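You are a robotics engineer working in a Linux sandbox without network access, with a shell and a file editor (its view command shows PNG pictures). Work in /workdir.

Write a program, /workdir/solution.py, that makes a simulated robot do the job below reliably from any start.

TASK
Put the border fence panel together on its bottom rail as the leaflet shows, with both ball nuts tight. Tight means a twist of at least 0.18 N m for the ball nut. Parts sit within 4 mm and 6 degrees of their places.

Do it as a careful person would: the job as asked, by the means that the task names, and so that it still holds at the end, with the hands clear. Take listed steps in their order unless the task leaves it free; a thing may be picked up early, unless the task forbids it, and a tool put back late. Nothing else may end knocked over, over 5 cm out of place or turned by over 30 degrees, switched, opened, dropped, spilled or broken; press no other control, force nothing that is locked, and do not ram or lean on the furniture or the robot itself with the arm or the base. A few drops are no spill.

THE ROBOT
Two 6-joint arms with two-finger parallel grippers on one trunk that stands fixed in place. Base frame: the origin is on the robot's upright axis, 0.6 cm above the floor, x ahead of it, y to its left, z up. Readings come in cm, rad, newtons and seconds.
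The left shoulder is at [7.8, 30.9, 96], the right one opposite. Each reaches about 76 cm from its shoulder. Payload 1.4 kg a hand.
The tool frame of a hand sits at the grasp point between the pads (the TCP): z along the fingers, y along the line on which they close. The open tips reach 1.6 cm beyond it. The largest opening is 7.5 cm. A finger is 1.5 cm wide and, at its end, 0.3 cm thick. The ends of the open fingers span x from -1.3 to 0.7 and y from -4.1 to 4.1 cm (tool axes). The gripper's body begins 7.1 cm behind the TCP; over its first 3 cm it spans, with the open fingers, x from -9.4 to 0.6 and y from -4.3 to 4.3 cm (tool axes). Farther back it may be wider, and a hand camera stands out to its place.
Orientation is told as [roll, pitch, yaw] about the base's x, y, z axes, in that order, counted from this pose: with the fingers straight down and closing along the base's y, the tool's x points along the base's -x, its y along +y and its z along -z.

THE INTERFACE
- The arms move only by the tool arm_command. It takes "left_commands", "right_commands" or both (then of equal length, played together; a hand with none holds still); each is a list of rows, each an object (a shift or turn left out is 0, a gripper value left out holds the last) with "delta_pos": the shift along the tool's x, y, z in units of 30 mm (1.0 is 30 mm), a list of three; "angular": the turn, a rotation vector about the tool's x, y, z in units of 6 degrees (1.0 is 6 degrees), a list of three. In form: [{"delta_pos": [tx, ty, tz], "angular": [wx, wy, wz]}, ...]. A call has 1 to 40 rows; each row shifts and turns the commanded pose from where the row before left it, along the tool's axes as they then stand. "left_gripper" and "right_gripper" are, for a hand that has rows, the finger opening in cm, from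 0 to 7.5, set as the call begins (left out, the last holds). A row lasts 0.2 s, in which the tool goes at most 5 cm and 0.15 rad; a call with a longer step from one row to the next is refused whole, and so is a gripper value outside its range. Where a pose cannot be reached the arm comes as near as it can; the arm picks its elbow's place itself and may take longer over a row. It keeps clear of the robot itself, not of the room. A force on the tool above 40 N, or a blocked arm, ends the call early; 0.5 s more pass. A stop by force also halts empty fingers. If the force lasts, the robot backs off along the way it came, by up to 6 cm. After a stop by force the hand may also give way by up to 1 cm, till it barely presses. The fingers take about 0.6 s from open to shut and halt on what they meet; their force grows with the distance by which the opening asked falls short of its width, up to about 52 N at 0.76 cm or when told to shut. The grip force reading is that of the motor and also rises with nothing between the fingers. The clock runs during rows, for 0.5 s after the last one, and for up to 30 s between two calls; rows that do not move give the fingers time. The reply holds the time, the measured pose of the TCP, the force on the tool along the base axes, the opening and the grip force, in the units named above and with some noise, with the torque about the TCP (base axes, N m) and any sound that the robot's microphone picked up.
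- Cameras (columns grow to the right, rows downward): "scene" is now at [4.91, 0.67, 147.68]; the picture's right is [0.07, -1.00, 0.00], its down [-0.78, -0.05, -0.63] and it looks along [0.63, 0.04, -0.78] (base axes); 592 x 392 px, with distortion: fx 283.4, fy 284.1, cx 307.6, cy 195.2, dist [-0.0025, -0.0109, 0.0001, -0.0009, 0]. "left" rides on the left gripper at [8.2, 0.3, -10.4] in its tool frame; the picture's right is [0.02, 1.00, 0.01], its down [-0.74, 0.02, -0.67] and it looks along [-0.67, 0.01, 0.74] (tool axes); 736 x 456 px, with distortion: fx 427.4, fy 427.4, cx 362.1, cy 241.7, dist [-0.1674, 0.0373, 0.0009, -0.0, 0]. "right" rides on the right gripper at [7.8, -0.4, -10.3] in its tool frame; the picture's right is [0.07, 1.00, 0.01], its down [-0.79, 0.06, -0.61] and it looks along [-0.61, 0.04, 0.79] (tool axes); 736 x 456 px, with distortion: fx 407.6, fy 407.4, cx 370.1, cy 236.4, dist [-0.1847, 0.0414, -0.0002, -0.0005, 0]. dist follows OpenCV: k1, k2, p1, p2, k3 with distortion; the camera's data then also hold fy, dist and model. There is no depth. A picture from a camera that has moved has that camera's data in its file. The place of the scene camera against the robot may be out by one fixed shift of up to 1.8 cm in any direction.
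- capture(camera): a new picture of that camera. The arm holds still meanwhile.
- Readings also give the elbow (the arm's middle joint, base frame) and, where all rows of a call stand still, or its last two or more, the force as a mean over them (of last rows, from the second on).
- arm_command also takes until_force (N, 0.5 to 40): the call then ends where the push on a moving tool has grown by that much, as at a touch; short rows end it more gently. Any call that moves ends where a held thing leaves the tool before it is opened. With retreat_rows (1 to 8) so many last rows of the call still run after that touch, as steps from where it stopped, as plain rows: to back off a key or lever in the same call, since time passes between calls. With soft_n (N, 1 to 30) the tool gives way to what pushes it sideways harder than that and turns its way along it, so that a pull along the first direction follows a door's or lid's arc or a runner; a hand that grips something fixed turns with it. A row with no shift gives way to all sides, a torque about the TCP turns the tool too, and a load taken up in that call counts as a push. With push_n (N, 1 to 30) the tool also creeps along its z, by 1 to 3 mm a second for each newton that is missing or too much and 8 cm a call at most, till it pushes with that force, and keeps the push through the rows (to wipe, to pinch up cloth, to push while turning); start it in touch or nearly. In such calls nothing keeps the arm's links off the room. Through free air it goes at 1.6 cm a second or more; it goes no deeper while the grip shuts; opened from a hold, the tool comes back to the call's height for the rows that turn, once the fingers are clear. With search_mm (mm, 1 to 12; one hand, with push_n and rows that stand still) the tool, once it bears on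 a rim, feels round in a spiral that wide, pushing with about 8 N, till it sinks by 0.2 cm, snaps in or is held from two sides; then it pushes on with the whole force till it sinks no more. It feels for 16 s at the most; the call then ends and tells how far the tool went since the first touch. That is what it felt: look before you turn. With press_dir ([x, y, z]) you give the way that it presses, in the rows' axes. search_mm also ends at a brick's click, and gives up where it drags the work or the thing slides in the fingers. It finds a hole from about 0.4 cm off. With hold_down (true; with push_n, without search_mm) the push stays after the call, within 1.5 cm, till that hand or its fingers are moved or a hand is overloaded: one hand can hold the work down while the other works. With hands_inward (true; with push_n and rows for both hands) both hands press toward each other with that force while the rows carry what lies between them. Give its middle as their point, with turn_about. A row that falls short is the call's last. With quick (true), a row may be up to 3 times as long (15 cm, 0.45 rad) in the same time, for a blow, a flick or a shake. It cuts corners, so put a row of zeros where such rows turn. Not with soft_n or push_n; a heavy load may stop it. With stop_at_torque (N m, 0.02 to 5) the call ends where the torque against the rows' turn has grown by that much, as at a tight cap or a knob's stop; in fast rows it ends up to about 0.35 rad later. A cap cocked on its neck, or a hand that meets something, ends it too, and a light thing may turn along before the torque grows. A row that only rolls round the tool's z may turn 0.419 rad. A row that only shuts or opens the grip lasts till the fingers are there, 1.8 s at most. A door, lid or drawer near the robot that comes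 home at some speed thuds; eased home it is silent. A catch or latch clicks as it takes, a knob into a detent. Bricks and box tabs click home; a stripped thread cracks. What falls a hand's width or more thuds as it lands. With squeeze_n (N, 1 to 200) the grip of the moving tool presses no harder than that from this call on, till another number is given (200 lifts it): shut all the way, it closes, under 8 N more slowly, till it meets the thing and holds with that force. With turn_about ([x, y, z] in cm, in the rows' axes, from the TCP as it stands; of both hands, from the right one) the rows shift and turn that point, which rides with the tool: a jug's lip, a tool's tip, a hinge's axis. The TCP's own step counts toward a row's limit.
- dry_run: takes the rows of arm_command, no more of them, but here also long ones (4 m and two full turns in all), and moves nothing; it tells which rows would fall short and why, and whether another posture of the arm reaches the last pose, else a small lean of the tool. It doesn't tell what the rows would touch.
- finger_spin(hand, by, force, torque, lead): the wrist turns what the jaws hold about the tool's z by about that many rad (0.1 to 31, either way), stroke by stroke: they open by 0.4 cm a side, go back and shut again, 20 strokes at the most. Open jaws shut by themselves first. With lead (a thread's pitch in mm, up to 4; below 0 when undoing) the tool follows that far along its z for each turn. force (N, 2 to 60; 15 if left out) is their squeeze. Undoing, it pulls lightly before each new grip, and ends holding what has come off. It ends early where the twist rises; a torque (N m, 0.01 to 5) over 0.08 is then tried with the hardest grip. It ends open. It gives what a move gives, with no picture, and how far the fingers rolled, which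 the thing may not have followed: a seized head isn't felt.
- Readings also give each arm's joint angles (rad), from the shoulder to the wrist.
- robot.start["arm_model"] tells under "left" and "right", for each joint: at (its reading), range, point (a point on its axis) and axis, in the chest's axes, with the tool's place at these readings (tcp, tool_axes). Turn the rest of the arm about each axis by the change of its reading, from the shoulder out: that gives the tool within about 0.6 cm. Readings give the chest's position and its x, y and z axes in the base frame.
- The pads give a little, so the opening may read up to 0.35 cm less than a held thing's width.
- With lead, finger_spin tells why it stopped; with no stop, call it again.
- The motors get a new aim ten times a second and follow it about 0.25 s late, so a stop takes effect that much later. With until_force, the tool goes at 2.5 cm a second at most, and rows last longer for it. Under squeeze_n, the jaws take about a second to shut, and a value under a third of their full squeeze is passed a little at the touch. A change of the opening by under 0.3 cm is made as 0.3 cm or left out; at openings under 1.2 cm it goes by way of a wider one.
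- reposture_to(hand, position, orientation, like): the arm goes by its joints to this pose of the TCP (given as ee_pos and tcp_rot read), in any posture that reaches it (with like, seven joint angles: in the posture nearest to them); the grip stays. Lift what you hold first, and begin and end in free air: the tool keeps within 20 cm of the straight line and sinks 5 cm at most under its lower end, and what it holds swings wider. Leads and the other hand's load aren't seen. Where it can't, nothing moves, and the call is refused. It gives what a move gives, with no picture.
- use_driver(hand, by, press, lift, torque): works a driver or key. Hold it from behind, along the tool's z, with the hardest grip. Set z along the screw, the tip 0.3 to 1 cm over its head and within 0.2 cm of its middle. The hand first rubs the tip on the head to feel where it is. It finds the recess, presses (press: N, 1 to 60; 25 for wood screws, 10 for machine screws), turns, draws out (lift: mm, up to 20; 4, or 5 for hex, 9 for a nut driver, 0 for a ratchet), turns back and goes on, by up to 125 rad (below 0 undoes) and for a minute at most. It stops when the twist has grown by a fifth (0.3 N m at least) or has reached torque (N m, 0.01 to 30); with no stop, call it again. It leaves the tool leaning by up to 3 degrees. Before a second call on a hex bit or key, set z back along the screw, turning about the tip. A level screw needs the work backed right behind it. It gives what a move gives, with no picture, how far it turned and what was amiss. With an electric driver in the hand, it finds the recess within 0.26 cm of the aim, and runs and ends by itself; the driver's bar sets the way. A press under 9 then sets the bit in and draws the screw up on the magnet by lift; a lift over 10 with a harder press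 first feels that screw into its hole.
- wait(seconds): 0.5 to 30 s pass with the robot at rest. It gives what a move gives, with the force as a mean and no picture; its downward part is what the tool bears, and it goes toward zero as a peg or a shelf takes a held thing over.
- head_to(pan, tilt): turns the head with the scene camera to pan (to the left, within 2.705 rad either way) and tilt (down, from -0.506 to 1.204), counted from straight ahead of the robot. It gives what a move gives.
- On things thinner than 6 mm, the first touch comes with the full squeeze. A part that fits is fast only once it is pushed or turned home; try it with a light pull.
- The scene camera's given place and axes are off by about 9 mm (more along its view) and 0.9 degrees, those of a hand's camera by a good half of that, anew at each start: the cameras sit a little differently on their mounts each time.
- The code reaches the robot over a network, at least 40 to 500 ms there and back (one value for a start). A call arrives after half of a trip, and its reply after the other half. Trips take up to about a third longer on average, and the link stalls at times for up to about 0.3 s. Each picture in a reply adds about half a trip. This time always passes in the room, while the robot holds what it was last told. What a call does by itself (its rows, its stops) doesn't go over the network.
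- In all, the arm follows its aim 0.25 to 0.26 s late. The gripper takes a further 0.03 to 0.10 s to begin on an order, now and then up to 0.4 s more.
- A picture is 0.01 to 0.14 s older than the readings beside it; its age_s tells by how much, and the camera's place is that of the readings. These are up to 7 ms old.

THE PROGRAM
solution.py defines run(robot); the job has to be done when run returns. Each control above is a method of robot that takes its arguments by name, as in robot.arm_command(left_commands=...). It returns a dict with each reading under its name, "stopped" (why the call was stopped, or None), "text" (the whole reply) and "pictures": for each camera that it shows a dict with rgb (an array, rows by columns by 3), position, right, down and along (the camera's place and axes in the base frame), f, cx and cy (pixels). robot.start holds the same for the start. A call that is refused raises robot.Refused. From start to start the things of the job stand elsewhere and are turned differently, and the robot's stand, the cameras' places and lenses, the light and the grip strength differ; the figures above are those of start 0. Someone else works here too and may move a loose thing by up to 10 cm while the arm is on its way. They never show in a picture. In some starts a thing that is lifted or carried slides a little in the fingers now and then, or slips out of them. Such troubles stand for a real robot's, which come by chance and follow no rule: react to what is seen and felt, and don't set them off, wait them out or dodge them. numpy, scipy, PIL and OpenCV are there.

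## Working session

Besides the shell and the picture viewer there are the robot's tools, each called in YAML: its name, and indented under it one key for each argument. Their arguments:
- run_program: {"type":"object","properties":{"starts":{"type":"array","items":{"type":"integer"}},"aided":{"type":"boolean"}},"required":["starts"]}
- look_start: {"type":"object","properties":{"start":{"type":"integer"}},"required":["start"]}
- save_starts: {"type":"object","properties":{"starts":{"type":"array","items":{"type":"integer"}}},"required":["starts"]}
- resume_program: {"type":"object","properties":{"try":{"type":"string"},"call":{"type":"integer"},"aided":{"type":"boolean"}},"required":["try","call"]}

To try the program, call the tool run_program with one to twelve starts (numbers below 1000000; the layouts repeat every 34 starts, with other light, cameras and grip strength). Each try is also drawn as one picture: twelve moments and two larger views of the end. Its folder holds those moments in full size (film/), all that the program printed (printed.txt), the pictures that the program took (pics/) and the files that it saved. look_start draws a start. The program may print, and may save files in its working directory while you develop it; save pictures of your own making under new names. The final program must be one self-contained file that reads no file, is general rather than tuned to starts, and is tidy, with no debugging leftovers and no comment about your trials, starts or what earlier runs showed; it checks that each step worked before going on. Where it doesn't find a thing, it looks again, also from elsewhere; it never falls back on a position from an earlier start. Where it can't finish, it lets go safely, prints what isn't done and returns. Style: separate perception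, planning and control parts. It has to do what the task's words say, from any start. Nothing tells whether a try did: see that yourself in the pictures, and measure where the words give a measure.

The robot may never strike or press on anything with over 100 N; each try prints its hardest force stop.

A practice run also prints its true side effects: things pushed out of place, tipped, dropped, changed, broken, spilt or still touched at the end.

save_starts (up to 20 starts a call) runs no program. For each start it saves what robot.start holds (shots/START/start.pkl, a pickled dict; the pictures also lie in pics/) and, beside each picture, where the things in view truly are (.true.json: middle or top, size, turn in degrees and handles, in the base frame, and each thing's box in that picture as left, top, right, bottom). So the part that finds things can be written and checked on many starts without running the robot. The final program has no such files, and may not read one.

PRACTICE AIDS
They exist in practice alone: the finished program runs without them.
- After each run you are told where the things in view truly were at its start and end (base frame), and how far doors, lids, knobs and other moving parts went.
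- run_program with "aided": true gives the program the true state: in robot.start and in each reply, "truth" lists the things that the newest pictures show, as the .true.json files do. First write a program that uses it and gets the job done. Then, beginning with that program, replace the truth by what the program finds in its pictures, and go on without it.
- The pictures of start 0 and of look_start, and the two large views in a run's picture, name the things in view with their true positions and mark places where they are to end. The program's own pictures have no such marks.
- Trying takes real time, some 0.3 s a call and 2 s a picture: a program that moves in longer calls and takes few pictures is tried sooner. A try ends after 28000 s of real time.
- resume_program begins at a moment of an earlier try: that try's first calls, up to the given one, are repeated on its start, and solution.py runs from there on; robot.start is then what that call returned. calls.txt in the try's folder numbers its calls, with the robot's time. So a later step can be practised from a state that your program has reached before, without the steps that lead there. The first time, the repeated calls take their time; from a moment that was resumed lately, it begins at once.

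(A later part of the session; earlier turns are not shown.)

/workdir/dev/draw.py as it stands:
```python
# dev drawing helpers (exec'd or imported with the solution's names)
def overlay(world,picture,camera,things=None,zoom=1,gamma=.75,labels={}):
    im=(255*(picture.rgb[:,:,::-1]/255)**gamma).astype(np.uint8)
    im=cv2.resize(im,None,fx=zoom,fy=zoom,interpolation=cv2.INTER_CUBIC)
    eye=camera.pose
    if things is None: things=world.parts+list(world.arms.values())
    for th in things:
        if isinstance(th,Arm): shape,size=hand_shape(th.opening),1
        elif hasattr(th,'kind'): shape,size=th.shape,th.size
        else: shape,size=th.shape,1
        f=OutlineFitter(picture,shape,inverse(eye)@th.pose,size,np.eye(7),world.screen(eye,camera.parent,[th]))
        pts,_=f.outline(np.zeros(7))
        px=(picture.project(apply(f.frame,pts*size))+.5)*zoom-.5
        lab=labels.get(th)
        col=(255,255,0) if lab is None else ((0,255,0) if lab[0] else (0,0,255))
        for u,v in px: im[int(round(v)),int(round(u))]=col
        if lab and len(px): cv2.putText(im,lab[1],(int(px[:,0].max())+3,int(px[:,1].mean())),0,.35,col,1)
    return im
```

```bash
cd /workdir/dev && cat src/70_skills.py
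```

```text
# =============================================================================
# Control: skills
# =============================================================================

PARKED = np.array([0.9, -0.45, 0.15, 1.1, 0, 0])
ROUGH = (0.25, 0.25, 0.3, 0.03, 0.03, 0.03)
GRASPING = (0.13, 0.13, 0.13, 0.02, 0.02, 0.03)
MATING = (0.1, 0.1, 0.35, 0.02, 0.02, 0.035)
PLACING = (0.07, 0.07, 0.12, 0.03, 0.03, 0.025)
SLIP = (0.12, 0.01, 0.12, 0.004, 0.03, 0.004)
SETTLING = (0.1, 0.1, 0.2, 0.02, 0.02, 0.03)
NUDGE = (0.15, 0.15, 0.003, 0.0003, 0.0003, 0.01)
FULL_SQUEEZE, NUT_SQUEEZE = 200, 40
FIRM_TWIST = 0.25
SAME_WAY = np.cos(18 * DEG)


def parked(arm):
    return PARKED * (SIDES[arm.name], 1, 1, 1, 1, 1)


def first_in_reach(arm, tools, room=0.05):
    """The index of the first of these poses that leaves the joints this room, or else of that which leaves most."""
    return arm.joint_room(arm.solve(tools)).clip(max=room).argmax()


class Hands:
    """What the two arms can do with a part."""

    def __init__(self, world, driver, eyes):
        self.world, self.driver, self.eyes = world, driver, eyes

    def park(self, arm):
        if np.abs(parked(arm) - arm.joints).max() > 0.05:
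            self.driver.travel(arm, parked(arm))

    def go(self, arm, joints, opening=None):
        """Travels to the joint angles, sending the other arm away if that is in the way."""
        other = self.world.other(arm)
        if np.isfinite(joints).all():
            (centres, radii), (others, sizes) = arm.spheres(joints, arm.opening), other.spheres(other.joints, other.opening)
            if (cdist(centres, others) - radii[:, None] - sizes).min() < 9:
                self.park(other)
        try:
            self.driver.travel(arm, joints, opening)
        except Setback:
            self.park(other)
            self.driver.travel(arm, joints, opening)

    def go_to_any(self, arm, views):
        """Takes the hand, wide open unless it holds something, to the first of the view points that it can get to."""
        for joints in views[:3]:
            with contextlib.suppress(Setback):
                self.driver.travel(arm, joints, None if arm.load else FULL_OPENING)
                return True
        return False

    def inspect(self, part, arm, anew=False):
        """Looks at a part, from new view points if asked or if need be. Tells whether it is where it is thought to be."""
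        for looker in (None, arm, self.world.other(arm))[anew:]:
            if not looker or self.go_to_any(looker, views_of_part(self.world, looker, part, (18, 34))):
                if self.eyes.look(looker or arm, part)[part]:
                    return True
            if part not in self.world.parts:
                return False
        self.world.lose(part)
        return False

    def has_load(self, arm):
        width = arm.load.kind.width * self.world.size
        return 0.6 * width < arm.opening < 1.45 * width

    def check_grip(self, arm):
        if not self.has_load(arm):
            raise Setback(f"the {arm.load.kind.name} is not in the fingers")
        if arm.opening < arm.load.clamped_at - 0.12:
            self.world.clamp(arm, arm.load)

    def is_known(self, part, arm):
        """Whether earlier views and the things round a part tell well enough where it is from the hand."""
        return part in self.world.parts and np.trace(self.world.doubt(part, arm, part.centre)) < 0.25 ** 2

    def look_at(self, arm, part, *bases):
        """Tells whether a part is seen, or None if it is out of view. A small part must not have turned over."""
        axis = part.pose[:3, Z]
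        seen = self.eyes.look(arm, *bases, part)[part]
        if part.kind in SMALL_KINDS and part.pose[:3, Z] @ axis < SAME_WAY:
            raise Setback(f"the {part.kind.name} points another way")
        return seen

    def reach_for(self, arm, part, hold, opening):
        """Brings the open fingers round a part."""
        driver = self.driver
        for _ in range(3):
            expected = part.centre
            self.go(arm, arm.solve(standoff(part.kind, part.pose @ hold)), opening)
            seen = self.look_at(arm, part)
            if not (seen or seen is None and self.is_known(part, arm)):
                if part in self.world.parts:
                    self.inspect(part, arm)
                raise Setback(f"the {part.kind.name} is not to be seen where it was")
            if norm(part.centre - expected) < 0.8:
                break
        grasp = part.pose @ hold
        driver.settle(arm, standoff(part.kind, grasp), arm.pose[:3, 3], ROUGH, 3)
        driver.glide(arm, grasp)
        if driver.settle(arm, grasp, apply(arm.pose, (0, 0, 1)), GRASPING, 4) > 5:
            driver.glide(arm, standoff(part.kind, grasp))
            part.upset(0.5)
            raise Setback(f"the fingers do not get round the {part.kind.name}")

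    def pick(self, move):
        arm, part, driver = move.arm, move.part, self.driver
        self.reach_for(arm, part, move.hold, move.opening)
        source = Station(part.pose, lift_of(part.kind))
        driver.grip(arm, 0, squeeze_n=FULL_SQUEEZE)
        driver.relax(arm)
        self.world.seize(arm, part)
        self.check_grip(arm)
        if not self.lift(arm, source.rise):
            self.let_go(arm, source, move.opening)
            raise Setback(f"the {part.kind.name} does not come up")
        self.check_grip(arm)
        part.loosen(SLIP, arm.pose)
        if not self.recognise_load(arm):
            driver.glide(arm, source.pose @ move.hold, 0.25, free=False, until_force=14)
            self.let_go(arm, source, move.opening)
            self.inspect(part, arm, anew=True)
            raise Setback(f"the {part.kind.name} does not sit in the fingers as it should")

    def recognise_load(self, arm):
        """Tells whether the load is seen in the fingers. In doubt, the other hand has the last word."""
        part, axis, helper = arm.load, arm.load.pose[:3, Z], self.world.other(arm)
        seen = self.eyes.look(arm, part)[part]
        is_doubtful = seen is False or part.pose[:3, Z] @ axis < SAME_WAY
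        if is_doubtful and self.go_to_any(helper, views_of_part(self.world, helper, part, (18, 40))):
            return self.eyes.look(helper, part)[part] or seen
        return seen is not False

    def lift(self, arm, rise):
        """Raises the load, by stages if it comes out of a hole in which it may jam. Tells whether it came."""
        start, heights = arm.pose, [rise]
        if arm.load.kind in BARS:
            rises = rise + np.array([2.4, 1.2, 0])
            heights = [1.8, rises[first_in_reach(arm, shift(z=rises) @ start)]]
        for height in heights:
            self.driver.glide(arm, shift(z=height) @ start, free=height >= rise)
            if arm.pose[2, 3] - start[2, 3] < 0.85 * height - 1.1:
                self.driver.glide(arm, start, free=False)
                return False
        return True

    def shove(self, move):
        """Slides a part along the bench, with the fingertips behind it."""
        arm, part, driver = move.arm, move.part, self.driver
        run = np.r_[(move.target.pose - part.pose)[:2, 3], 0]
        self.reach_for(arm, part, move.hold, move.opening)
        if norm(part.point() + run - move.target.pose[:3, 3]) > 1:
            raise Setback(f"the {part.kind.name} has been moved")
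        end = shift(*run) @ part.pose @ move.hold
        reaches = np.arange(-norm(run), 2 * RAKE_GAP + 0.3, 0.35)
        tools = shift(*np.outer(unit(run), np.r_[reaches[0], reaches]) - 0.3 * UP[:, None]) @ end
        driver.press(arm, tools, apply(arm.pose, (0, 0, FINGERTIP)), -1.5 * UP)
        part.local = inverse(part.parent.pose) @ shift(*run) @ part.pose
        part.upset(0.8)
        driver.glide(arm, end)
        driver.glide(arm, standoff(part.kind, end))
        if not self.inspect(part, arm):
            raise Setback(f"the {part.kind.name} did not come along")

    def aim(self, mates, axes, height):
        """The tool pose that holds the carried part, with these axes against the rail, so high above where it mates."""
        part = mates[0].part
        place = pose((self.world.rail.pose @ axes)[:3, :3])
        points, targets = np.array([mate.point for mate in mates]), np.array([mate.there for mate in mates])
        if len(mates) > 1:
            run = targets[-1] - targets[0]
            place = turn(Z, wrap(np.arctan2(run[1], run[0]) - heading(place), np.pi)) @ place
        place[:3, 3] = targets.mean(axis=0) + height * UP - apply(place, points.mean(axis=0) * self.world.size)
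        return place @ inverse(part.local)

    def watch(self, watcher, bases):
        """Looks at the load and at what it goes onto. Tells whether the load may be where it is thought to be."""
        seen = self.look_at(watcher, self.world.load, *bases)
        if not set(bases) <= set(self.world.parts):
            raise Setback("a fitted part has left its place")
        return seen is not False

    def confirm(self, arm, mates, limit):
        """Looks at the mates, with the other hand too if need be, till their gaps are well known."""
        bases = [mate.base for mate in mates]
        helper, watcher, is_seen = self.world.other(arm), arm, self.watch(arm, bases)
        if self.world.has_close_view(helper, mates[0].here + 0.5 * UP, [arm.load]):
            watcher, is_seen = helper, self.watch(helper, bases)
        for _ in range(1 + len(mates)):
            worst = max(mates, key=lambda mate: mate.doubt)
            if is_seen and worst.doubt < limit or not self.go_to_any(helper, views_of_mate(self.world, helper, worst)):
                break
            watcher, is_seen = helper, self.watch(helper, bases)
        return watcher, bases

    def engage(self, arm, mates, axes):
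        """Lowers the load till its mates have entered each other.
        A bar that is pressed deep into its hole swings in the fingers, and so seems to stand a little beside it."""
        driver, part = self.driver, arm.load
        span = max(abs(mate.point[0]) for mate in mates)
        tolerances = np.minimum(MATING, (1, 1, 1, 1, 1, 0.12 / (span + 1)))
        is_watched, (entry, play) = part.kind not in BARS, (0.1, 0.45) if part.kind is NUT else (0.4, 0.9)

        def middle():
            return np.mean([mate.here for mate in mates], axis=0)

        def is_in():
            self.check_grip(arm)
            if is_watched:
                part.loosen(SLIP, arm.pose)
                self.watch(watcher, bases)
            gaps = np.array([mate.here - mate.there for mate in mates])
            log('   depth', *gaps, (arm.command - arm.joints - driver.trails[arm].lead(arm.joints, 0)) * 1e3)
            depth = -gaps[:, Z].max()
            return depth > entry and norm(gaps[:, :2]).max() < play + np.clip(depth - 1, 0, 0.6) * (part.kind in BARS)

        for attempt in range(4):
            if attempt or is_watched or mates[0].doubt > 0.13:
                driver.glide(arm, self.aim(mates, axes, 0.9))
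                watcher, bases = self.confirm(arm, mates, 0.1 / (1 + attempt))
                log('doubt', mates[0].doubt, rel_truth(part))
            if attempt and part.kind in (PLAIN, TWISTED) and norm((middle() - mates[0].there)[:2]) > 1.5:
                raise Setback(f"the {part.kind.name} has missed its shoe")
            if part.kind is POST:
                diagonal = self.world.rail.pose[:3, :2] @ (np.sign(mates[0].base_point[0]), -(-1) ** attempt) / 2 ** 0.5
                tools = corner_first(self.aim(mates, axes, 0), mates[0].there, diagonal)
                driver.glide(arm, tools[0])
                driver.settle(arm, tools[0], middle(), tolerances, 5)
                driver.press(arm, tools, middle(), np.outer(np.arange(len(tools)) > 6, 1.5 * diagonal)
                             - np.outer(np.arange(len(tools)) > 2, 2 * UP))
            else:
                driver.settle(arm, self.aim(mates, axes, 0.6), middle(), tolerances, 5)
                driver.glide(arm, self.aim(mates, axes, -0.7), 0.3, free=False)
            if is_in():
                return
            tool = self.aim(mates, axes, -0.4)
            driver.press(arm, spiral(tool, middle(), 0.35, 0.3 / (span + 6)), middle(), -2.5 * UP)
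            if is_in():
                return
            part.loosen(SLIP, arm.pose)
            self.world.rail.loosen(NUDGE)
        raise Setback(f"the {part.kind.name} does not go in")

    def let_go(self, arm, station, opening):
        part = arm.load
        self.driver.relax(arm)
        part.seat = station.seat
        part.ride_on(self.world.rail if part.seat else self.world.table)
        self.driver.grip(arm, max(opening, arm.opening + 1.0))
        if part.kind is SHOE or not part.seat:
            part.come_to_rest(station.pose)
        part.loosen(SETTLING)
        if part.seat:
            self.world.rail.loosen(NUDGE)
        self.withdraw(arm, part.kind)

    def withdraw(self, arm, kind):
        """Takes the open fingers off a part by the usual way or, where the joints do not allow that, straight up or back."""
        usual = standoff(kind, arm.pose)
        ways = np.array([usual, shift(z=3.5) @ arm.pose, arm.pose @ shift(z=-3.5), between(arm.pose, usual, 0.5)])
        self.driver.glide(arm, ways[first_in_reach(arm, ways, -0.005)], 1.0)

    def bring(self, arm, tool):
        self.go(arm, arm.solve(tool))
        self.check_grip(arm)
        arm.load.loosen(SLIP, arm.pose)

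    def set_down(self, arm, station):
        driver, part = self.driver, arm.load

        def tool(height):
            return shift(z=height) @ station.pose @ inverse(part.local)

        self.bring(arm, tool(station.rise))
        self.look_at(arm, part)
        driver.glide(arm, tool(0.6))
        driver.settle(arm, tool(0.5), part.centre, (0.4, 0.4, 0.25, 0.02, 0.02, 0.08), 4)
        driver.press(arm, tool(np.linspace(0.4, -0.1, 5)), part.centre, -0.5 * UP)

    def give_up_load(self, arm):
        """Puts the load aside or, if there is no room for that, lowers it onto whatever is below."""
        move = MovePlanner(self.world, arm.load).plan([])
        if move:
            self.set_down(arm, move.target)
        else:
            way = arm.solve(shift(z=-np.arange(0, arm.load.centre[Z] - self.world.bench, 0.5)) @ arm.pose)
            self.driver.follow(arm, way[np.logical_and.accumulate(arm.joint_room(way) > -0.02)], free=False, until_force=8)
        self.let_go(arm, Station(arm.load.pose, 0), 0)

    def hover_over_hole(self, arm, mates, axes):
        """Holds a shoe just over its hole."""
        for _ in range(3):
            self.driver.glide(arm, self.aim(mates, axes, 0.8))
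            self.confirm(arm, mates, 0.08)
            if self.driver.settle(arm, self.aim(mates, axes, 0.15), mates[0].here, PLACING) < 2.5:
                return
            arm.load.upset(0.5)
            arm.upset(0.5)
        raise Setback("the picket shoe does not come over its hole")

    def fit(self, arm, station):
        """Takes the load to its seat."""
        driver, part, seat = self.driver, arm.load, station.seat
        stages = stages_of(self.world, part, seat, station.pose)
        axes = inverse(self.world.rail.pose) @ station.pose
        heights = (4.0, 3.3) * (part.kind in BARS) + (2.5, 2.1, 1.7, 1.3)
        approaches = np.array([self.aim(stages[0], axes, height) for height in heights])
        self.bring(arm, approaches[first_in_reach(arm, approaches)])
        part.haunts.append(station.pose)
        if seat.kind in BARS:
            self.confirm(arm, stages[0], 0.1)
        if seat.kind is SHOE:
            self.hover_over_hole(arm, stages[0], axes)
            return
        for mates in stages:
            self.engage(arm, mates, axes)
        if seat.kind is NUT:
            self.park(self.world.other(arm))
            driver.press(arm, swung(arm.pose, part.point(), UP, FIRST_TURNS), part.point(), -2 * UP)
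        else:
            depth = self.world.on_rail(seat.x, seat.z)[2, 3] - mates[0].there[2]
            driver.glide(arm, self.aim(mates, axes, depth - 0.3), 0.4, free=False)

    def put(self, move):
        arm, part, seat = move.arm, move.part, move.target.seat
        if seat:
            self.fit(arm, move.target)
        else:
            self.set_down(arm, move.target)
        self.check_grip(arm)
        self.let_go(arm, move.target, move.opening)
        if not self.inspect(part, arm):
            raise Setback(f"the {part.kind.name} is not where it was put")
        log('PUT', part.kind.name, seat and (seat.x, round(seat.misfit(part), 2)), rel_truth(part))
        if seat and seat.misfit(part) > 1 and self.inspect(part, self.world.other(arm), anew=True) and seat.misfit(part) > 1:
            part.seat = None
            raise Setback(f"the {part.kind.name} does not sit right")

    def turn_nut(self, nut, stroke, sense, rows):
        """Makes one stroke, clockwise for a sense of 1, and feels after so many rows whether the nut stands firm.
        Gives the twist (N m) that it met at the end."""
        driver, arm, turned = self.driver, stroke.arm, 0
        way = arm.solve(shift(*nut.point(z=BALL_HEIGHT)) @ stroke.tools[::sense])
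        way = way[arm.joint_room(way) > 0]
        if len(way) < 3 or not driver.follow(arm, way[norm(way - arm.joints).argmin()::-1]):
            raise Setback("the hand cannot swing round the ball nut")
        driver.grip(arm, 0, squeeze_n=NUT_SQUEEZE)
        for piece in np.array_split(way, len(way) // rows + 1):
            is_holding = arm.opening > 0.8 * NUT.width * nut.size and driver.follow(arm, piece, free=False)
            if not is_holding or sense * arm.moment[Z] > FIRM_TWIST + 0.1:
                break
            turned += STROKE_STEP * len(piece)
        strained = arm.moment[Z]
        driver.grip(arm, STROKE_OPENING)
        nut.correct([0, 0, -sense * THREAD_LEAD * turned, 0, 0, 0])
        nut.loosen([0.05, 0.05, 0.05, 0.01, 0.01, 0])
        log('   stroke %.2f' % turned, strained, arm.moment[Z], 'h %.2f' % nut.seat.height_of(nut), rel_truth(nut))
        return sense * (strained - arm.moment[Z])

    def tighten(self, nut):
        """Runs a nut down its stud till it stands firm twice, with a twist well over the one asked for."""
        stroke, twists, firm = plan_stroke(self.world, nut), [], 0
        if not stroke:
            raise Setback("no hand can turn the ball nut")
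        arm, heights = stroke.arm, [nut.seat.height_of(nut)]
        per_round = int(20 / (STROKE_STEP * len(stroke.tools))) + 1
        self.park(self.world.other(arm))
        self.reach_for(arm, nut, inverse(nut.pose) @ shift(*nut.point(z=BALL_HEIGHT)) @ stroke.entry, STROKE_OPENING)
        while firm < 2 and (len(heights) <= per_round or heights[-1] < heights[-1 - per_round] - 0.1):
            rows = 3 if firm or heights[-1] < 0.1 else 7 if heights[-1] < 0.35 else MOST_ROWS
            twists.append(self.turn_nut(nut, stroke, 1, rows))
            firm = sum(twist > FIRM_TWIST for twist in twists[-3:])
            self.eyes.glance(arm, self.world.rail, *self.world.of_kind(TOP_RAIL), nut)
            heights.append(nut.seat.height_of(nut))
        nut.is_tight = firm == 2 and heights[-1] < 0.3
        if firm == 2 and not nut.is_tight:
            for _ in heights:
                self.turn_nut(nut, stroke, -1, MOST_ROWS)
            nut.seat = None
        self.leave_nut(arm, nut, stroke)
        if not nut.is_tight:
            self.inspect(nut, arm)
            raise Setback("the ball nut does not come tight")

    def leave_nut(self, arm, nut, stroke):
        ball = shift(*nut.point(z=BALL_HEIGHT))
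        way = arm.solve(ball @ stroke.tools)
        first, last = (np.nanargmin(norm(way - joints)) for joints in (arm.joints, arm.solve(ball @ stroke.entry)))
        self.driver.follow(arm, way[np.linspace(first, last, abs(first - last) + 1).astype(int)])
        self.withdraw(arm, NUT)
```

```bash
cd /workdir/dev && grep -n "def restore" -A22 hooks.py | cut -c1-220; grep -E "MOVE|SETBACK|PUT|CK|checkpoint" ../runs/048_start29/log.txt | cut -c1-170 | head -50; ls ../runs/048_start29/*.pkl | tr '\n' ' ' | sed 's#../runs/048_start29/##g'
```

```text
96:def restore(f):
97-    obj,H.calls,H.n=undump(f)
98-    for p in obj.world.parts:
99-        if p.seat: p.seat=next(s for s in ALLS if s.kind is p.kind and s.x==p.seat.x)
100-    obj.may_skip=getattr(obj,"may_skip",False);obj.world.has_seen_pickets=True;return obj
101-
102-def audit(w,tr):
103-    r=[t for t in tr if t['name']=='bottom rail'][0];yaw=wrap(r['yaw']*DEG+QUARTER,np.pi)-QUARTER
104-    T=shift(*r['centre'][:2],r['foot_top_z'][0])@turn(Z,yaw)@inverse(w.rail.pose);out=[];used=set();worst=0
105-    for t in tr:
106-        p=min(w.of_kind(BOTTOM_RAIL,*LOOSE_KINDS),key=lambda p:norm(apply(T,p.centre)-t['centre']));dd=norm(apply(T,p.centre)-t['centre'])
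107-        if dd>2: out.append('MISS %s %s'%(t['name'],np.round(t['centre'][:2])));continue
108-        used.add(p);worst=max(worst,dd);dy=wrap(heading(T@p.pose)-t['yaw']*DEG,p.kind.period)/DEG
109-        if p.kind.name!=t['name']: out.append('%s as %s'%(t['name'],p.kind.name+'?'*(2-p.certainty)))
110-        elif abs(lean(p.pose)/DEG-t['tilt'])>6 or abs(dy)>8 or p.certainty<2: out.append('%s%s lean %.0f/%s dyaw %.0f'%(t['name'],'?'*(2-p.certainty),lean(p.pose)/DEG,t['tilt'],dy))
111-    out+=['+%s%s%s %.0f'%(p.kind.name.split()[-1],'?'*(2-p.certainty),p.centre[:2].round(),lean(p.pose)/DEG) for p in w.parts if p not in used and p.kind not in FIXTURES]
112-    return 'k %.3f/%.3f worst %.1f; '%(w.size,r['size'][0]/32,worst)+'; '.join(out)
113-def start_no(): return int(os.getcwd().split('start')[-1].split('_')[0])
[69 199] CHECKPOINT prepared real 356s
[70 199] MOVE picket shoe left [41.98 44.2  75.27] cost 0.0 hold [0.47 0.   1.87] tilt 22 open 4.5 -8.4
[80 222] SETBACK the picket shoe is not in the fingers
[82 226] CHECKPOINT  real 386s
[95 258] MOVE picket shoe left [41.61 43.36 75.26] cost 0.0 hold [ 0.47 -0.    1.87] tilt 22 open 4.5 -8.4
[104 275] SETBACK the picket shoe is not in the fingers
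[106 278] CHECKPOINT  real 474s
[119 318] MOVE picket shoe left [40.74 43.48 75.29] cost 0.0 hold [0.47 0.   1.87] tilt 22 open 4.5 -8.4
[129 333] CHECKPOINT  real 581s
[129 333] MOVE picket shoe left [40.65 43.5  78.88] cost 0.0 hold [ 0.38 -0.    1.77] tilt 22 open 4.0 -8.4
[139 351] PUT picket shoe (-8.4, np.float64(0.22)) no truth
[139 351] CHECKPOINT  real 605s
[140 351] MOVE picket shoe left [35.12 20.56 76.23] cost 0.0 hold [0.59 0.   1.84] tilt 28 open 4.5 -2.8
[151 368] CHECKPOINT  real 631s
[151 368] MOVE picket shoe left [34.93 20.55 79.57] cost 0.0 hold [ 0.53 -0.01  1.89] tilt 28 open 4.0 -2.8
[166 389] PUT picket shoe (-2.8, np.float64(0.19)) no truth
[166 389] CHECKPOINT  real 656s
[167 389] MOVE picket shoe left [29.8  30.07 76.24] cost 0.2 hold [0.8  0.   1.73] tilt 40 open 4.5 2.8
[177 407] CHECKPOINT  real 677s
[177 407] MOVE picket shoe left [29.48 30.02 79.52] cost 0.1 hold [ 0.67 -0.    1.67] tilt 40 open 4.0 2.8
[192 433] PUT picket shoe (2.8, np.float64(0.34)) no truth
[192 433] CHECKPOINT  real 709s
[193 433] MOVE picket shoe left [66.24 23.69 75.3 ] cost 7.1 hold [ 0.12 -0.77  1.91] tilt 46 open 3.8 [34.    4.   74.39]
[208 463] CHECKPOINT  real 748s
[208 463] MOVE picket shoe left [65.77 23.62 78.07] cost 1.7 hold [ 0.01 -0.88  1.96] tilt 45 open 4.0 8.4
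[211 475] SETBACK the picket shoe is not in the fingers
[213 479] CHECKPOINT  real 762s
[231 547] CHECKPOINT  real 855s
[237 568] CHECKPOINT  real 886s
[238 568] MOVE plain picket left [52.27 15.71 85.45] cost 0.0 hold [-0.   -0.26 14.67] tilt 40 open 2.8 -8.4
[251 598] CHECKPOINT  real 928s
[251 598] MOVE plain picket left [52.06 15.77 92.67] cost 0.0 hold [ 0.   -0.31 14.77] tilt 41 open 2.4 -8.4
[285 653] PUT plain picket (-8.4, np.float64(0.13)) no truth
[285 653] CHECKPOINT  real 1012s
[286 653] MOVE twisted picket left [53.23 27.55 86.34] cost 0.1 hold [-0.   -0.29 17.51] tilt 46 open 2.8 -2.8
[297 676] CHECKPOINT  real 1042s
[297 676] MOVE twisted picket left [53.01 27.47 93.54] cost 0.1 hold [-0.   -0.17 17.46] tilt 47 open 2.4 -2.8
[320 719] PUT twisted picket (-2.8, np.float64(0.19)) no truth
[320 719] CHECKPOINT  real 1109s
[321 719] MOVE twisted picket left [52.79 21.65 86.34] cost 0.3 hold [-0.   -0.34 17.45] tilt 58 open 2.8 2.8
[334 741] CHECKPOINT  real 1135s
[334 741] MOVE twisted picket left [52.57 21.76 93.78] cost 0.2 hold [-0.   -0.28 17.48] tilt 59 open 2.4 2.8
[359 783] PUT twisted picket (2.8, np.float64(0.31)) no truth
[359 783] CHECKPOINT  real 1199s
[360 783] MOVE end post left [43.65 29.45 84.64] cost 0.0 hold [ 0.   -0.15 13.7 ] tilt 22 open 3.7 -14.0
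[372 811] CHECKPOINT  real 1225s
[372 811] MOVE end post left [43.56 29.48 92.08] cost 0.0 hold [-0.01 -0.12 13.69] tilt 22 open 3.2 -14.0
[385 834] PUT end post (-14.0, np.float64(0.2)) no truth
[385 834] CHECKPOINT  real 1263s
[392 853] CHECKPOINT  real 1281s
ck_106.pkl ck_129.pkl ck_139.pkl ck_151.pkl ck_166.pkl ck_177.pkl ck_192.pkl ck_208.pkl ck_213.pkl ck_231.pkl ck_237.pkl ck_251.pkl ck_285.pkl ck_297.pkl ck_320.pkl ck_334.pkl ck_359.pkl ck_372.pkl ck_385.pkl ck_392.pkl ck_398.pkl ck_404.pkl ck_69.pkl ck_82.pkl 
```

```bash
cd /workdir/dev && cat src/52_moves.py src/53_order.py
```

```text
# =============================================================================
# Planning: grasps, and moves from one place to another
# =============================================================================

TILTS = np.arange(-50, 101, 6) * DEG
FINGERTIP = 1.62
EASY_MOVE, HARD_GRASP = 3.0, 6.0
STROKE_STEP, STROKE_OPENING = 0.135, 5.2
RAKE_GAP, RAKE_OPENINGS = 0.5, (0, 1.3)
TIPS_UPRIGHT = 44 * DEG
FIRST_TURNS = -np.arange(0, 1.21, 0.1)
HAND_BULGES = np.array([(9.2, 0, -11.5), (-8.0, 0, -7.1), (-4.4, 0, -18)])

# Where a part may be gripped: x and z on the part, and the drawback of that spot.
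GRIP_SPOTS = {
    SHOE: [(0, 0.6, 0)],
    PLAIN: [(0, 18.2, 0.2), (0, 16.5, 0.1), (0, 14.0, 0), (0, 10.5, 0)],
    TWISTED: [(0, 20.2, 0.2), (0, 18.5, 0.1), (0, 16.8, 0)],
    POST: [(0, 14.8, 0.1), (0, 13.0, 0), (0, 10.5, 0)],
    TOP_RAIL: [(x, z, (x / 4) ** 2 + 2 * (z > 1)) for x in (0, -1, 1, -2, 2, -4, 4, -6, 6) for z in (0.4, 1.5)],
    NUT: [(0, BALL_HEIGHT, 0)],
    FINIAL: [(0, 1.2, 0), (0, 4.1, 2.5)],
}


@dataclass(eq=False)
class Seat:
    """Where the leaflet wants a part: along the bottom rail, with its foot this high over the bench.
    It comes straight down from a rise above that."""
    kind: Kind
    x: float
    z: float
    rise: float

    def stations(self, world):
        """The top rail's holes leave it room to go on aslant, which is easier to reach."""
        slants = np.array([0, 3, -3, 5, -5, 7, -7] if self.kind is TOP_RAIL else [0]) * DEG
        return [Station(world.on_rail(self.x, self.z) @ turn(Z, yaw) @ turn(X, slant), self.rise, self, 130 * slant ** 2)
                for yaw in np.arange(0, 6.28, self.kind.period) for slant in slants]

    def height_of(self, part):
        return apply(inverse(part.world.on_rail(self.x, self.z)), part.point())[Z]

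    def misfit(self, part):
        """How far a part is off this seat, as a share of what will do. A nut sits higher and rocks till it is tight."""
        place = inverse(part.world.on_rail(self.x, self.z)) @ part.pose
        yaw = wrap(heading(place), self.kind.period) * (self.kind is not NUT)
        is_slack = self.kind is NUT and not part.is_tight
        play, rise, slant = (1.2, 1.5, 12) if is_slack else (0.3 + 0.03 * max(self.z - RAIL_TOP, 0), 0.3, 5)
        return max(norm(place[:2, 3]) / play, abs(place[2, 3]) / rise, lean(place) / (slant * DEG), abs(yaw) / (8 * DEG))


PICKETS = list(zip((PLAIN, TWISTED, TWISTED, PLAIN), PICKET_PLACES))
SHORT_FIRST = sorted(PICKETS, key=lambda picket: picket[0] is TWISTED)
LEAFLET_STEPS = [
    [Seat(SHOE, x, RAIL_TOP, 3) for x in PICKET_PLACES],
    [Seat(kind, x, HOLE_FLOOR, 7) for kind, x in SHORT_FIRST],
    [Seat(POST, x, HOLE_FLOOR, 6) for x in POST_PLACES],
    [Seat(TOP_RAIL, 0, HOLE_FLOOR + POST_SHOULDER, 7.5)],
    [Seat(NUT, x, HOLE_FLOOR + POST_SHOULDER + TOP_RAIL_THICKNESS, 4) for x in POST_PLACES],
    [Seat(FINIAL, x, HOLE_FLOOR + kind.shape.extent[2] - SOCKET_DEPTH, 4) for kind, x in SHORT_FIRST],
]


@dataclass
class Station:
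    """A pose of a part, how far the part moves straight up or down there, and the seat that this is, if any."""
    pose: np.ndarray
    rise: float
    seat: Seat = None
    drawback: float = 0.0


@dataclass
class Holds:
    """Tool poses in a part's axes, their drawbacks, and how wide the fingers open for them."""
    poses: np.ndarray
    drawbacks: np.ndarray
    opening: float


@dataclass
class Move:
    """One pick and place, or one shove along the bench. The hold is the tool's pose in the part's axes.
    The part is bound for one of the seats, now or by further moves; with none it is only put aside."""
    part: Part
    arm: Arm
    hold: np.ndarray
    opening: float
    target: Station
    cost: float
    seats: tuple = ()
    is_shove: bool = False


def cheapest(moves):
    return min((move for move in moves if move and np.isfinite(move.cost)), key=lambda move: move.cost, default=None)


def lift_of(kind):
    return 5.0 if kind in BARS else 3.5


def lowest_bulge(tools):
    """The height of the lowest of the hand's camera, body and wrist."""
    return (tools[..., Z, :3] @ HAND_BULGES.T + tools[..., Z, 3:]).min(axis=-1)


def spine_of(kind):
    """Points along a part's longest axis."""
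    extent = kind.shape.extent
    return kind.shape.centre + np.outer(np.linspace(-0.5, 0.5, 30), extent * np.eye(3)[extent.argmax()])


def holds_across(world, kind, place, closings):
    """Tool poses in the axes of a part that has this pose, with the fingers closing in these directions."""
    holds, drawbacks = [np.zeros((0, 4, 4))], [np.zeros(0)]
    for closing, (x, z, drawback) in itertools.product(closings, GRIP_SPOTS[kind]):
        along_axis = abs(closing @ place[:3, 2])
        if max(abs(closing[2]), along_axis) < 0.6:
            spot = apply(place, np.array([x, 0, z]) * world.size)
            fingertips = spot + np.outer((-1, 0, 1), closing) * (kind.width / 2 + 1) * (kind in (NUT, FINIAL))
            height = spot[2] - (place[2, 3] if kind is SHOE and lean(place) < 0.6 else world.support(fingertips).max())
            depth = np.clip(FINGERTIP + 0.25 - height, 0.4, 1.3)
            lift = np.maximum((FINGERTIP - depth) * np.cos(TILTS) + 0.45 * np.abs(np.sin(TILTS)) + 0.2 - height, 0)
            front = unit(np.cross(UP, closing))
            upright = pose(np.c_[front, closing, np.cross(front, closing)], spot)
            holds.append(inverse(place) @ shift(z=lift) @ upright @ turn(Y, -TILTS) @ shift(z=-depth))
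            drawbacks.append(drawback + 3 * along_axis + 0.1 * (TILTS - 0.5) ** 2)
    holds, drawbacks = np.concatenate(holds), np.concatenate(drawbacks)
    x, _, z = np.moveaxis((inverse(holds)[:, None] @ shift(*spine_of(kind).T * world.size))[..., :3, 3], -1, 0)
    is_clear = ~((z < np.where(x < 2, PALM + 0.6, PALM - 2 * (kind is TOP_RAIL))) & (x > -11) & (x < 11)).any(axis=1)
    return holds[is_clear], drawbacks[is_clear]


def possible_holds(world, kind, place):
    """By the faces with the fingers wide or narrow and, for small things, also over the corners."""
    width, around = kind.width * world.size, turn(Z, np.arange(24) * 15 * DEG)[:, :3, 1]
    level = apply(turn(Z, np.arctan2(place[1, 2], place[0, 2])), around)
    poses, drawbacks = holds_across(world, kind, place, level if kind is NUT else around[::6] @ place[:3, :3].T)
    if kind is TOP_RAIL:
        poses, drawbacks = (each[np.abs(poses[:, 0, 1]) < 0.5] for each in (poses, drawbacks))
    holds = [Holds(poses, drawbacks, width + 1.6), Holds(poses, drawbacks + 0.6, width + 0.9)]
    if kind in (SHOE, FINIAL):
        poses, drawbacks = holds_across(world, kind, place, np.delete(around, np.s_[::6], 0) @ place[:3, :3].T)
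        holds.append(Holds(poses, drawbacks + 1.5, 1.33 * width + 0.9))
    return holds


def jostled(kind, holds, times=40):
    """Many holds that are a little off these, for parts that are hard to get at."""
    poses, drawbacks = np.repeat(holds.poses, times, axis=0), np.repeat(holds.drawbacks, times)
    shares = np.random.default_rng().uniform(-1, 1, (6, len(poses)))
    (x, y, z), angles = shares[:3] * [[0.35], [0.25], [0.15]], shares[3:] * (0.4 if kind is NUT else 0.12)
    swings = turn(X, angles[X]) @ turn(Y, angles[Y]) @ turn(Z, angles[Z])
    drawbacks = drawbacks + 0.7 + 0.4 * norm(shares.T) ** 2
    return Holds(poses @ shift(x, y, z + 0.8) @ swings @ shift(z=-0.8), drawbacks, holds.opening)


def low_attitudes(world, part, count=700):
    """Tool poses, about the fingertips, in which some hand can reach down to a part without touching the bench."""
    yaws, tilts, rolls = np.random.default_rng().uniform((-np.pi, -0.7, -1.5), (np.pi, 1.2, 1.5), (80 * count, 3)).T
    attitudes = tool_axes(yaws, tilts) @ turn(Z, rolls) @ shift(z=-FINGERTIP)
    attitudes = attitudes[lowest_bulge(attitudes) > 1]
    room = np.max([arm.joint_room(arm.solve(shift(*part.centre) @ attitudes)) for arm in world.arms.values()], axis=0)
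    return attitudes[room > 0][:count]


def rakes(part, way, opening, attitudes):
    """Holds that set the fingertips down close behind a part, to shove it this way.
    They should meet it low down and on a broad front."""
    course = pose(np.c_[way, np.cross(UP, way), UP], np.r_[part.centre[:2], part.world.support(part.centre)])
    asides, heights = np.random.default_rng().uniform((-0.6, 0.35), (0.6, 1), (len(attitudes), 2)).T
    tools = shift(0, asides, heights) @ pose(course[:3, :3].T) @ attitudes
    sections = np.linspace(FINGER_SECTIONS[3:-1], FINGER_SECTIONS[4:], 6).reshape(-1, 5)
    fingers = np.array([(x, side * (opening / 2 + y), z) for z, back, front, inner, outer in sections
                        for x in np.linspace(back, front, 4) for y in (inner, outer) for side in (1, -1)])
    tools[:, Z, 3] += heights - (tools[:, Z, :3] @ fingers.T + tools[:, Z, 3:]).min(axis=1)
    ahead, aside, high = np.moveaxis(tools[:, :3, :3] @ fingers.T + tools[:, :3, 3:], 1, 0)
    skin = apply(inverse(course) @ part.pose, np.linspace(*part.shape.ends.swapaxes(0, 1), 6).reshape(-1, 3) * part.size)
    levels = np.arange(0, 7, 0.1)
    rear = (skin[:, X] + 6 * np.maximum(np.abs(skin[:, Z] - levels[:, None]) - 0.1, 0)).min(axis=1)
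    overlaps = np.where(np.abs(aside) < 1.8, ahead - np.interp(high, levels, rear), -9)
    touching = np.where(overlaps > overlaps.max(axis=1, keepdims=True) - 0.2, aside, np.nan)
    flank = np.minimum(np.nanmax(touching, axis=1), -np.nanmin(touching, axis=1))
    drawbacks = 4 * np.maximum(0.8 - flank, 0) + np.maximum(overlaps.max(axis=1) + rear.min() - 0.6, 0) + 2 * heights - 0.7
    poses = inverse(part.pose) @ course @ shift(x=-overlaps.max(axis=1) - RAKE_GAP) @ tools
    return Holds(poses[drawbacks < 5], drawbacks[drawbacks < 5], opening)


def standoff(kind, tools):
    """The poses from which the open hand comes to these grasps, and to which it withdraws."""
    if kind in BARS:
        return tools @ shift(z=-4.5)
    return shift(z=2.5 if kind is FINIAL else 1.5) @ tools @ shift(z=-3.0)


def swung(tool, point, axis, angles):
    """The tool pose turned by each of the angles about an axis through a point."""
    swings = np.array([from_twist(np.r_[0, 0, 0, angle * axis]) for angle in angles])
    return shift(*point) @ swings @ shift(*-point) @ tool


def spiral(tool, point, radius, swing):
    """Tool poses that spiral out from this one and back, swinging about the upright through a point."""
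    rows = np.arange(1, 25)
    growth = np.minimum(rows / 17, (rows[-1] - rows) / 5).clip(0, 1)
    offsets = shift(radius * growth * np.cos(1.0 * rows), radius * growth * np.sin(1.0 * rows))
    return offsets @ swung(tool, point, UP, swing * growth * np.sin(0.6 * rows))


def corner_first(tool, point, diagonal):
    """Tool poses that dip one corner of a blunt foot into its hole, slide it home and set it upright."""
    rows = np.arange(20)
    along = np.interp(rows, (4, 10), (-0.4, 0.05))
    height = np.interp(rows, (0, 4, 12, 19), (0.7, 0, 0, -0.4))
    tilt = np.interp(rows, (10, 17), (0.13, 0))
    return shift(*(np.outer(diagonal, along) + np.outer(UP, height))) @ swung(tool, point, np.cross(UP, diagonal), tilt)


@dataclass
class Stroke:
    """Tool poses against the middle of a ball nut that swing clockwise about its stud, and one to come in by."""
    arm: Arm
    tools: np.ndarray
    entry: np.ndarray
    merit: float


def plan_stroke(world, nut):
    """The longest stroke, preferably with the fingers pointing down, or None."""
    strokes, yaws = [], -np.arange(0, 10, STROKE_STEP)
    for arm in world.arms.values():
        room = Room(world, arm, [nut], partner=False)
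        for tilt in np.arange(-20, 90, 6) * DEG:
            tools = tool_axes(yaws, tilt) @ shift(z=-0.5)
            joints = arm.solve(shift(*nut.point(z=BALL_HEIGHT)) @ np.array([tools, standoff(NUT, tools)]))
            good = (arm.joint_room(joints) > 0.05) & (np.abs(joints[..., 4]) < 1.15)
            if good.any():
                good[good] = room.ease(joints[good], STROKE_OPENING) > 0.9
            for first, last in np.flatnonzero(np.diff(np.r_[0, good[0], 0])).reshape(-1, 2):
                entries = tools[first:last][good[1, first:last]]
                if len(entries):
                    strokes.append(Stroke(arm, tools[first:last], entries[len(entries) // 2], (last - first) * (2 - tilt)))
    return max(strokes, key=lambda stroke: stroke.merit, default=None)


class MovePlanner:
    """Chooses the arm, the grasp and, where one move will not do, a stopover for a part.
    A held part is never quite where it was planned to be in the fingers, and is given some slack."""

    def __init__(self, world, part, without=(), filled=()):
        self.world, self.part, self.kind, self.slack = world, part, part.kind, 0.3 * part.is_held
        self.rooms = {arm: Room(world, arm, [part, *without], False, filled) for arm in world.arms.values()}
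        if part.is_held:
            self.grasps = [(part.parent, Holds(inverse(part.local)[None], np.zeros(1), part.parent.opening + 1.2))]
        else:
            here, choices = [Station(part.pose, lift_of(part.kind))], possible_holds(world, part.kind, part.pose)
            self.grasps = self.grasps_at(here, choices)
            if self.grasp_cost > EASY_MOVE and part.kind in SMALL_KINDS:
                self.grasps += self.grasps_at(here, [jostled(part.kind, holds) for holds in choices[1:]])

    @property
    def grasp_cost(self):
        return min((holds.drawbacks[0] for _, holds in self.grasps), default=np.inf)

    def costs(self, arm, stations, holds, rough=False):
        """How awkward it is to work at each station (rows) with each hold; rough leaves out the obstacles."""
        places = shift(z=self.slack) @ np.array([station.pose for station in stations])[:, None]
        tools = places @ holds.poses
        away, above = standoff(self.kind, tools), shift(z=[[station.rise - 2 * self.slack] for station in stations]) @ tools
        keys = [tools, away, above] + ([] if rough else [(tools + away) / 2, (tools + above) / 2])
        if self.kind is NUT and stations[0].seat:
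            keys += [places @ turn(Z, swing) @ holds.poses for swing in FIRST_TURNS[:0:-6 if rough else -2]]
        joints = arm.solve(np.stack(keys, axis=2))
        room = arm.joint_room(joints).min(axis=2) * (lowest_bulge(tools) > self.world.bench + 2.3)
        costs = np.where(room > 0.015, 2 * np.maximum(1 - room / 0.2, 0) ** 2, np.inf)
        costs += np.nan_to_num(0.5 * joints[..., 0, 4] ** 4) + holds.drawbacks + [[station.drawback] for station in stations]
        for key in range(0 if rough else len(keys)):
            alive = np.isfinite(costs)
            if alive.any():
                ease = self.rooms[arm].ease(joints[alive, key], holds.opening)
                costs[alive] += np.where(ease > 0.3, 3 * np.maximum(1 - ease / 1.3, 0) ** 2, np.inf)
        return costs

    def grasps_at(self, stations, choices):
        """Pairs of an arm and the holds that it can use at one of the stations, with that cost in their drawbacks."""
        grasps, random = [], np.random.default_rng()
        for arm, holds in itertools.product(self.rooms, choices if stations else []):
            costs = self.costs(arm, stations, holds).min(axis=0) + random.uniform(0, self.part.setbacks, len(holds.poses))
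            usable = np.argsort(costs)[:min(np.isfinite(costs).sum(), 120)]
            if len(usable):
                grasps.append((arm, Holds(holds.poses[usable], costs[usable], holds.opening)))
        return grasps

    def best_move(self, grasps, targets):
        best = None
        for arm, holds in sorted(grasps, key=lambda grasp: grasp[1].drawbacks[0]):
            if not best or holds.drawbacks[0] < best.cost:
                costs = self.costs(arm, targets, holds)
                target, hold = np.unravel_index(costs.argmin(), costs.shape)
                best = cheapest([best, Move(self.part, arm, holds.poses[hold], holds.opening, targets[target], costs.min())])
        return best

    def rough_costs(self, grasps, targets):
        return np.min([np.full(len(targets), np.inf)] + [self.costs(arm, targets, holds, True).min(axis=1)
                                                         for arm, holds in grasps], axis=0)

    def stopovers(self, leaning):
        """Flat, free places where the part can be let go with this lean, and how cramped each is."""
        world, kind, random = self.world, self.kind, np.random.default_rng()
        count, margin = (1000, 1.0) if kind is TOP_RAIL else (400 if kind is SHOE and leaning > 1 else 150, 2.5)
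        spots, room, free = bench_grid(world, 1.0), Room(world, None, [self.part], partner=False), np.zeros((200, 200))
        along, back, _ = apply(inverse(world.rail.pose), spots).T
        free[tuple(spots[:, :2].T.astype(int))] = np.min([
            room.box_distances(spots + UP)[~room.is_flat].min(axis=0), np.abs(world.inside_boards(spots)) + 0.5,
            world.inside_bench(spots), world.off_chocks(spots), np.maximum(np.abs(along) - 18, -back - 4)], axis=0)
        is_near = np.hypot(spots[:, 0] - 6, np.abs(spots[:, 1]) - 30) < 58
        spots = random.choice(spots[is_near & (free[tuple(spots[:, :2].T.astype(int))] > 1.5)], 25 * count)
        places = shift(*spots.T) @ turn(Z, random.uniform(-np.pi, np.pi, len(spots))) @ kind.resting(leaning, world.size)
        spins = random.normal(spin(self.part.pose), 0.4 / (np.sin(lean(self.part.pose)) + 0.01), len(spots))
        places = places @ turn(Z, spins - wrap(spins, kind.period))
        spheres = cargo_spheres(kind, world.size, np.eye(4))
        cells = np.round(places[:, :2, :3] @ spheres[:, :3].T + places[:, :2, 3:]).astype(int)
        gaps = (free[cells[:, 0], cells[:, 1]] - spheres[:, 3]).min(axis=1)
        if kind in BARS:
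            gaps = np.minimum(gaps, np.abs(apply(inverse(world.rail.pose), spots)[:, 0]) - 22)
        chosen = np.flatnonzero(gaps > np.clip(gaps.max() - 1, 0.5, margin))[:count]
        headroom = room.box_distances(spots[chosen] + 12 * UP).min(axis=0)
        cramped = 0.5 * np.maximum(11 - headroom, 0)
        for other in world.parts:
            if kind in BARS and other.is_loose and other is not self.part:
                cramped += 0.5 * np.maximum(14 + 12 * (other.kind is SHOE) - norm((spots[chosen] - other.centre)[:, :2]), 0)
        return [Station(place, 3.0) for place in places[chosen]], cramped

    def leanings(self):
        """How the part may be let go: upright, lying again, propped as it is or, if a shoe, so that it tips upright."""
        now, lying = lean(self.part.pose), list(self.kind.leans)
        if self.kind is SHOE:
            return [0] + [TIPS_UPRIGHT / 2, TIPS_UPRIGHT, *lying[int(now > 100 * DEG):]] * bool(now > TIPS_UPRIGHT)
        is_propped = self.kind in (NUT, FINIAL) and now > 0.7 and abs(now - lying[0]) > 0.1
        return [0] + lying * bool(self.part.is_held or now > 0.5) + [now] * bool(is_propped)

    def onward_grasps(self, place, targets):
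        """The grasps that take the part on from a pose like this: to a target or, if a shoe lies, nearer to upright."""
        holds = possible_holds(self.world, self.kind, place)[0]
        if self.kind is not SHOE or lean(place) < TIPS_UPRIGHT:
            return self.grasps_at(targets, [holds])
        nearer = SHOE.resting(SHOE.leans[1] if lean(place) > 3 else TIPS_UPRIGHT, self.world.size)
        usable = lowest_bulge(nearer @ holds.poses) > 2.3
        holds = Holds(holds.poses[usable], holds.drawbacks[usable] + 2 * lean(place) ** 2 / np.pi, holds.opening)
        return [(arm, holds) for arm in self.rooms if usable.any()]

    def by_stopover(self, targets):
        """The first of two moves that bring the part to one of the targets, with the cost of both."""
        moves, kind, size = [], self.kind, self.world.size
        for leaning in self.leanings():
            stopovers, cramped = self.stopovers(leaning)
            if not stopovers or moves and cheapest(moves).cost < 2:
                continue
            rests = [Station(kind.settled(each.pose @ turn(Z, -spin(each.pose)), size), each.rise) for each in stopovers]
            onward, dead_end = self.onward_grasps(rests[0].pose, targets), 15 * bool(targets) + 5 * leaning
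            rough = cramped + self.rough_costs(self.grasps, stopovers) + np.minimum(self.rough_costs(onward, rests), dead_end)
            for rank, index in enumerate(np.argsort(rough)[:min(np.isfinite(rough).sum(), 40)]):
                move = self.best_move(self.grasps, [stopovers[index]])
                if move:
                    second, tipping = self.best_move(onward, [rests[index]]), abs(leaning - lean(rests[0].pose))
                    move.cost += 1 + tipping + 0.3 * cramped[index] + (min(second.cost, dead_end) if second else dead_end)
                    moves.append(move)
                if moves and cheapest(moves).cost < 1 + 0.3 * rank:
                    break
        return cheapest(moves)

    def slides(self, way):
        """Stations to which the part can slide this way, touching nothing and crossing no board's edge."""
        world, room = self.world, Room(self.world, None, [self.part], partner=False)
        steps = np.outer(np.arange(19), way)
        points = np.r_[self.part.centre[:2], world.support(self.part.centre) + 1.3] + steps
        to_edges = world.inside_boards(points) * np.sign(world.inside_boards(points[0]))
        to_things = room.box_distances(points)[~room.is_flat].min(axis=0)
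        gaps = np.minimum([to_things, to_edges, world.inside_bench(points) / 2], 2.0)
        is_free = np.logical_and.accumulate((gaps > gaps[:, :1] - 0.15).all(axis=0))
        return [Station(shift(*step) @ self.part.pose, 2.0) for step in steps[3::3][is_free[3::3]]]

    def shoves(self, way, attitudes):
        """Moves that shove the part this way, with the cost of the grasp that is to follow."""
        ends, choices = self.slides(way), possible_holds(self.world, self.kind, self.part.pose)[1:]
        starts = [Station(self.part.pose, 2.0)] * bool(ends)
        grasps = self.grasps_at(starts, (rakes(self.part, way, opening, attitudes) for opening in RAKE_OPENINGS))
        for end in ends:
            grasps = [(arm, holds) for arm, holds in self.worst_on_way(grasps, end, way) if len(holds.poses)]
            onward = sum(np.exp(-holds.drawbacks).sum() for _, holds in self.grasps_at([end] * bool(grasps), choices))
            for arm, holds in grasps if onward else []:
                cost = holds.drawbacks[0] + 0.15 * norm(end.pose[:3, 3] - self.part.point()) + 6 - np.log(onward)
                yield Move(self.part, arm, holds.poses[0], holds.opening, end, cost, is_shove=True)
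            if onward > 10:
                return

    def worst_on_way(self, grasps, end, way):
        """The grasps, costed and sorted anew for the last stretch of a slide."""
        stretch = [Station(shift(*-back * way) @ end.pose, end.rise) for back in (-2 * RAKE_GAP, 0.5)]
        for arm, holds in grasps:
            costs = self.costs(arm, stretch, Holds(holds.poses, 0, holds.opening)).max(axis=0)
            costs = np.maximum(holds.drawbacks, 0.5 * holds.drawbacks + costs)
            usable = np.argsort(costs)[:np.isfinite(costs).sum()]
            yield arm, Holds(holds.poses[usable], costs[usable], holds.opening)

    def by_shoving(self):
        """A move that slides a shoe or a nut to where the fingers can get round it."""
        if self.kind not in (SHOE, NUT) or self.grasp_cost < HARD_GRASP:
            return None
        ways = turn(Z, np.arange(24) * 15 * DEG + heading(self.world.of_kind(RACK)[0].pose))[:, :3, X]
        attitudes = low_attitudes(self.world, self.part)
        return cheapest(move for way in ways if len(attitudes) for move in self.shoves(way, attitudes))

    def plan(self, targets, direct_only=False):
        direct = self.best_move(self.grasps, targets) if targets else None
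        if direct_only or (direct and direct.cost < EASY_MOVE):
            return direct
        return cheapest([direct, self.grasps and self.by_stopover(targets), self.by_shoving()])


# =============================================================================
# Planning: what to do next
# =============================================================================

MOST_SETBACKS = 7


def open_seats(world):
    taken = [part.seat for part in world.parts]
    return [seat for step in LEAFLET_STEPS for seat in step if seat not in taken]


def slack_nuts(world):
    return [nut for nut in world.of_kind(NUT) if nut.seat and not nut.is_tight]


def is_ready(world, seat):
    """Whether all is in place that cannot be fitted after this seat is filled."""
    waiting = open_seats(world)
    if seat.kind is POST:
        return not any(other.kind is SHOE and abs(other.x - seat.x) < 6 for other in waiting)
    if seat.kind in (SHOE, *BARS):
        return seat is next(other for other in waiting if other.x == seat.x)
    return waiting[0].kind is seat.kind


def plan_for(world, seats, parts):
    """The best move of one of the parts toward one of the seats."""
    planners = [MovePlanner(world, part) for part in parts if any(part.kind is seat.kind for seat in seats)]
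    for direct_only, seat in itertools.product((True, False), seats):
        move = cheapest(planner.plan(seat.stations(world), direct_only) for planner in planners if planner.kind is seat.kind)
        if move and (move.cost < EASY_MOVE or not direct_only):
            move.seats = seats
            return move
    return None


def ready_steps(world):
    """The leaflet's steps, each cut down to the seats that can be filled now."""
    steps = [[seat for seat in step if seat in open_seats(world) and is_ready(world, seat)] for step in LEAFLET_STEPS]
    return [seats for seats in steps if seats]


def seat_or_put_aside(world, seats, part):
    return plan_for(world, seats, [part]) or MovePlanner(world, part).plan([])


def clear_the_way(world, wanted, loose, cost):
    """A move that puts aside something which keeps the hands from a wanted part, or makes its move cost so much."""
    for part in wanted if cost > HARD_GRASP else []:
        hindered = min(MovePlanner(world, part).grasp_cost, cost)
        near = [other for other in loose if other.kind not in (part.kind, PLAIN, TWISTED) and hindered > HARD_GRASP - 1
                and norm((other.centre - part.centre)[:2]) < (35 if other.kind is POST else 18)]
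        for blockers in [*itertools.combinations(near, 1), *itertools.combinations(near, 2)][:8]:
            planner = MovePlanner(world, part, blockers)
            if planner.grasp_cost < hindered - 2.5 or (np.isinf(hindered) and planner.by_shoving()):
                move = cheapest(MovePlanner(world, blocker).plan([]) for blocker in blockers)
                if move:
                    return move
    return None


def bring_forward(world, loose):
    """A move that rescues a small part which the panel is going to shut in."""
    panel = [seat for seat in open_seats(world) if seat.kind not in SMALL_KINDS]
    gone = [part for part in loose if part.kind not in SMALL_KINDS]
    for part in loose:
        if part.kind in (NUT, FINIAL) and part.setbacks < MOST_SETBACKS / 2:
            later = MovePlanner(world, part, gone, panel).grasp_cost
            if later > EASY_MOVE and later > MovePlanner(world, part, gone).grasp_cost + 1 or later == np.inf:
                move = MovePlanner(world, part).plan([])
                if move:
                    return move
    return None


def move_for_step(world, seats, loose):
    wanted = [part for part in loose if any(part.kind is seat.kind for seat in seats)]
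    move = plan_for(world, seats, wanted)
    return clear_the_way(world, wanted, loose, move.cost if move else np.inf) or move


def next_move(world, may_skip):
    """The next move for an empty hand, or None. A later step of the leaflet is taken up only if skipping is allowed."""
    loose = [part for part in world.parts if part.is_loose and part.certainty == SURE and part.setbacks < MOST_SETBACKS]
    steps = ready_steps(world)
    move = cheapest(seat_or_put_aside(world, steps[0], part) for part in loose if world.is_on_panel(part.centre))
    for seats in steps[:None if may_skip else 1]:
        move = move or (seats[0].kind in BARS and bring_forward(world, loose)) or move_for_step(world, seats, loose)
    return move
```

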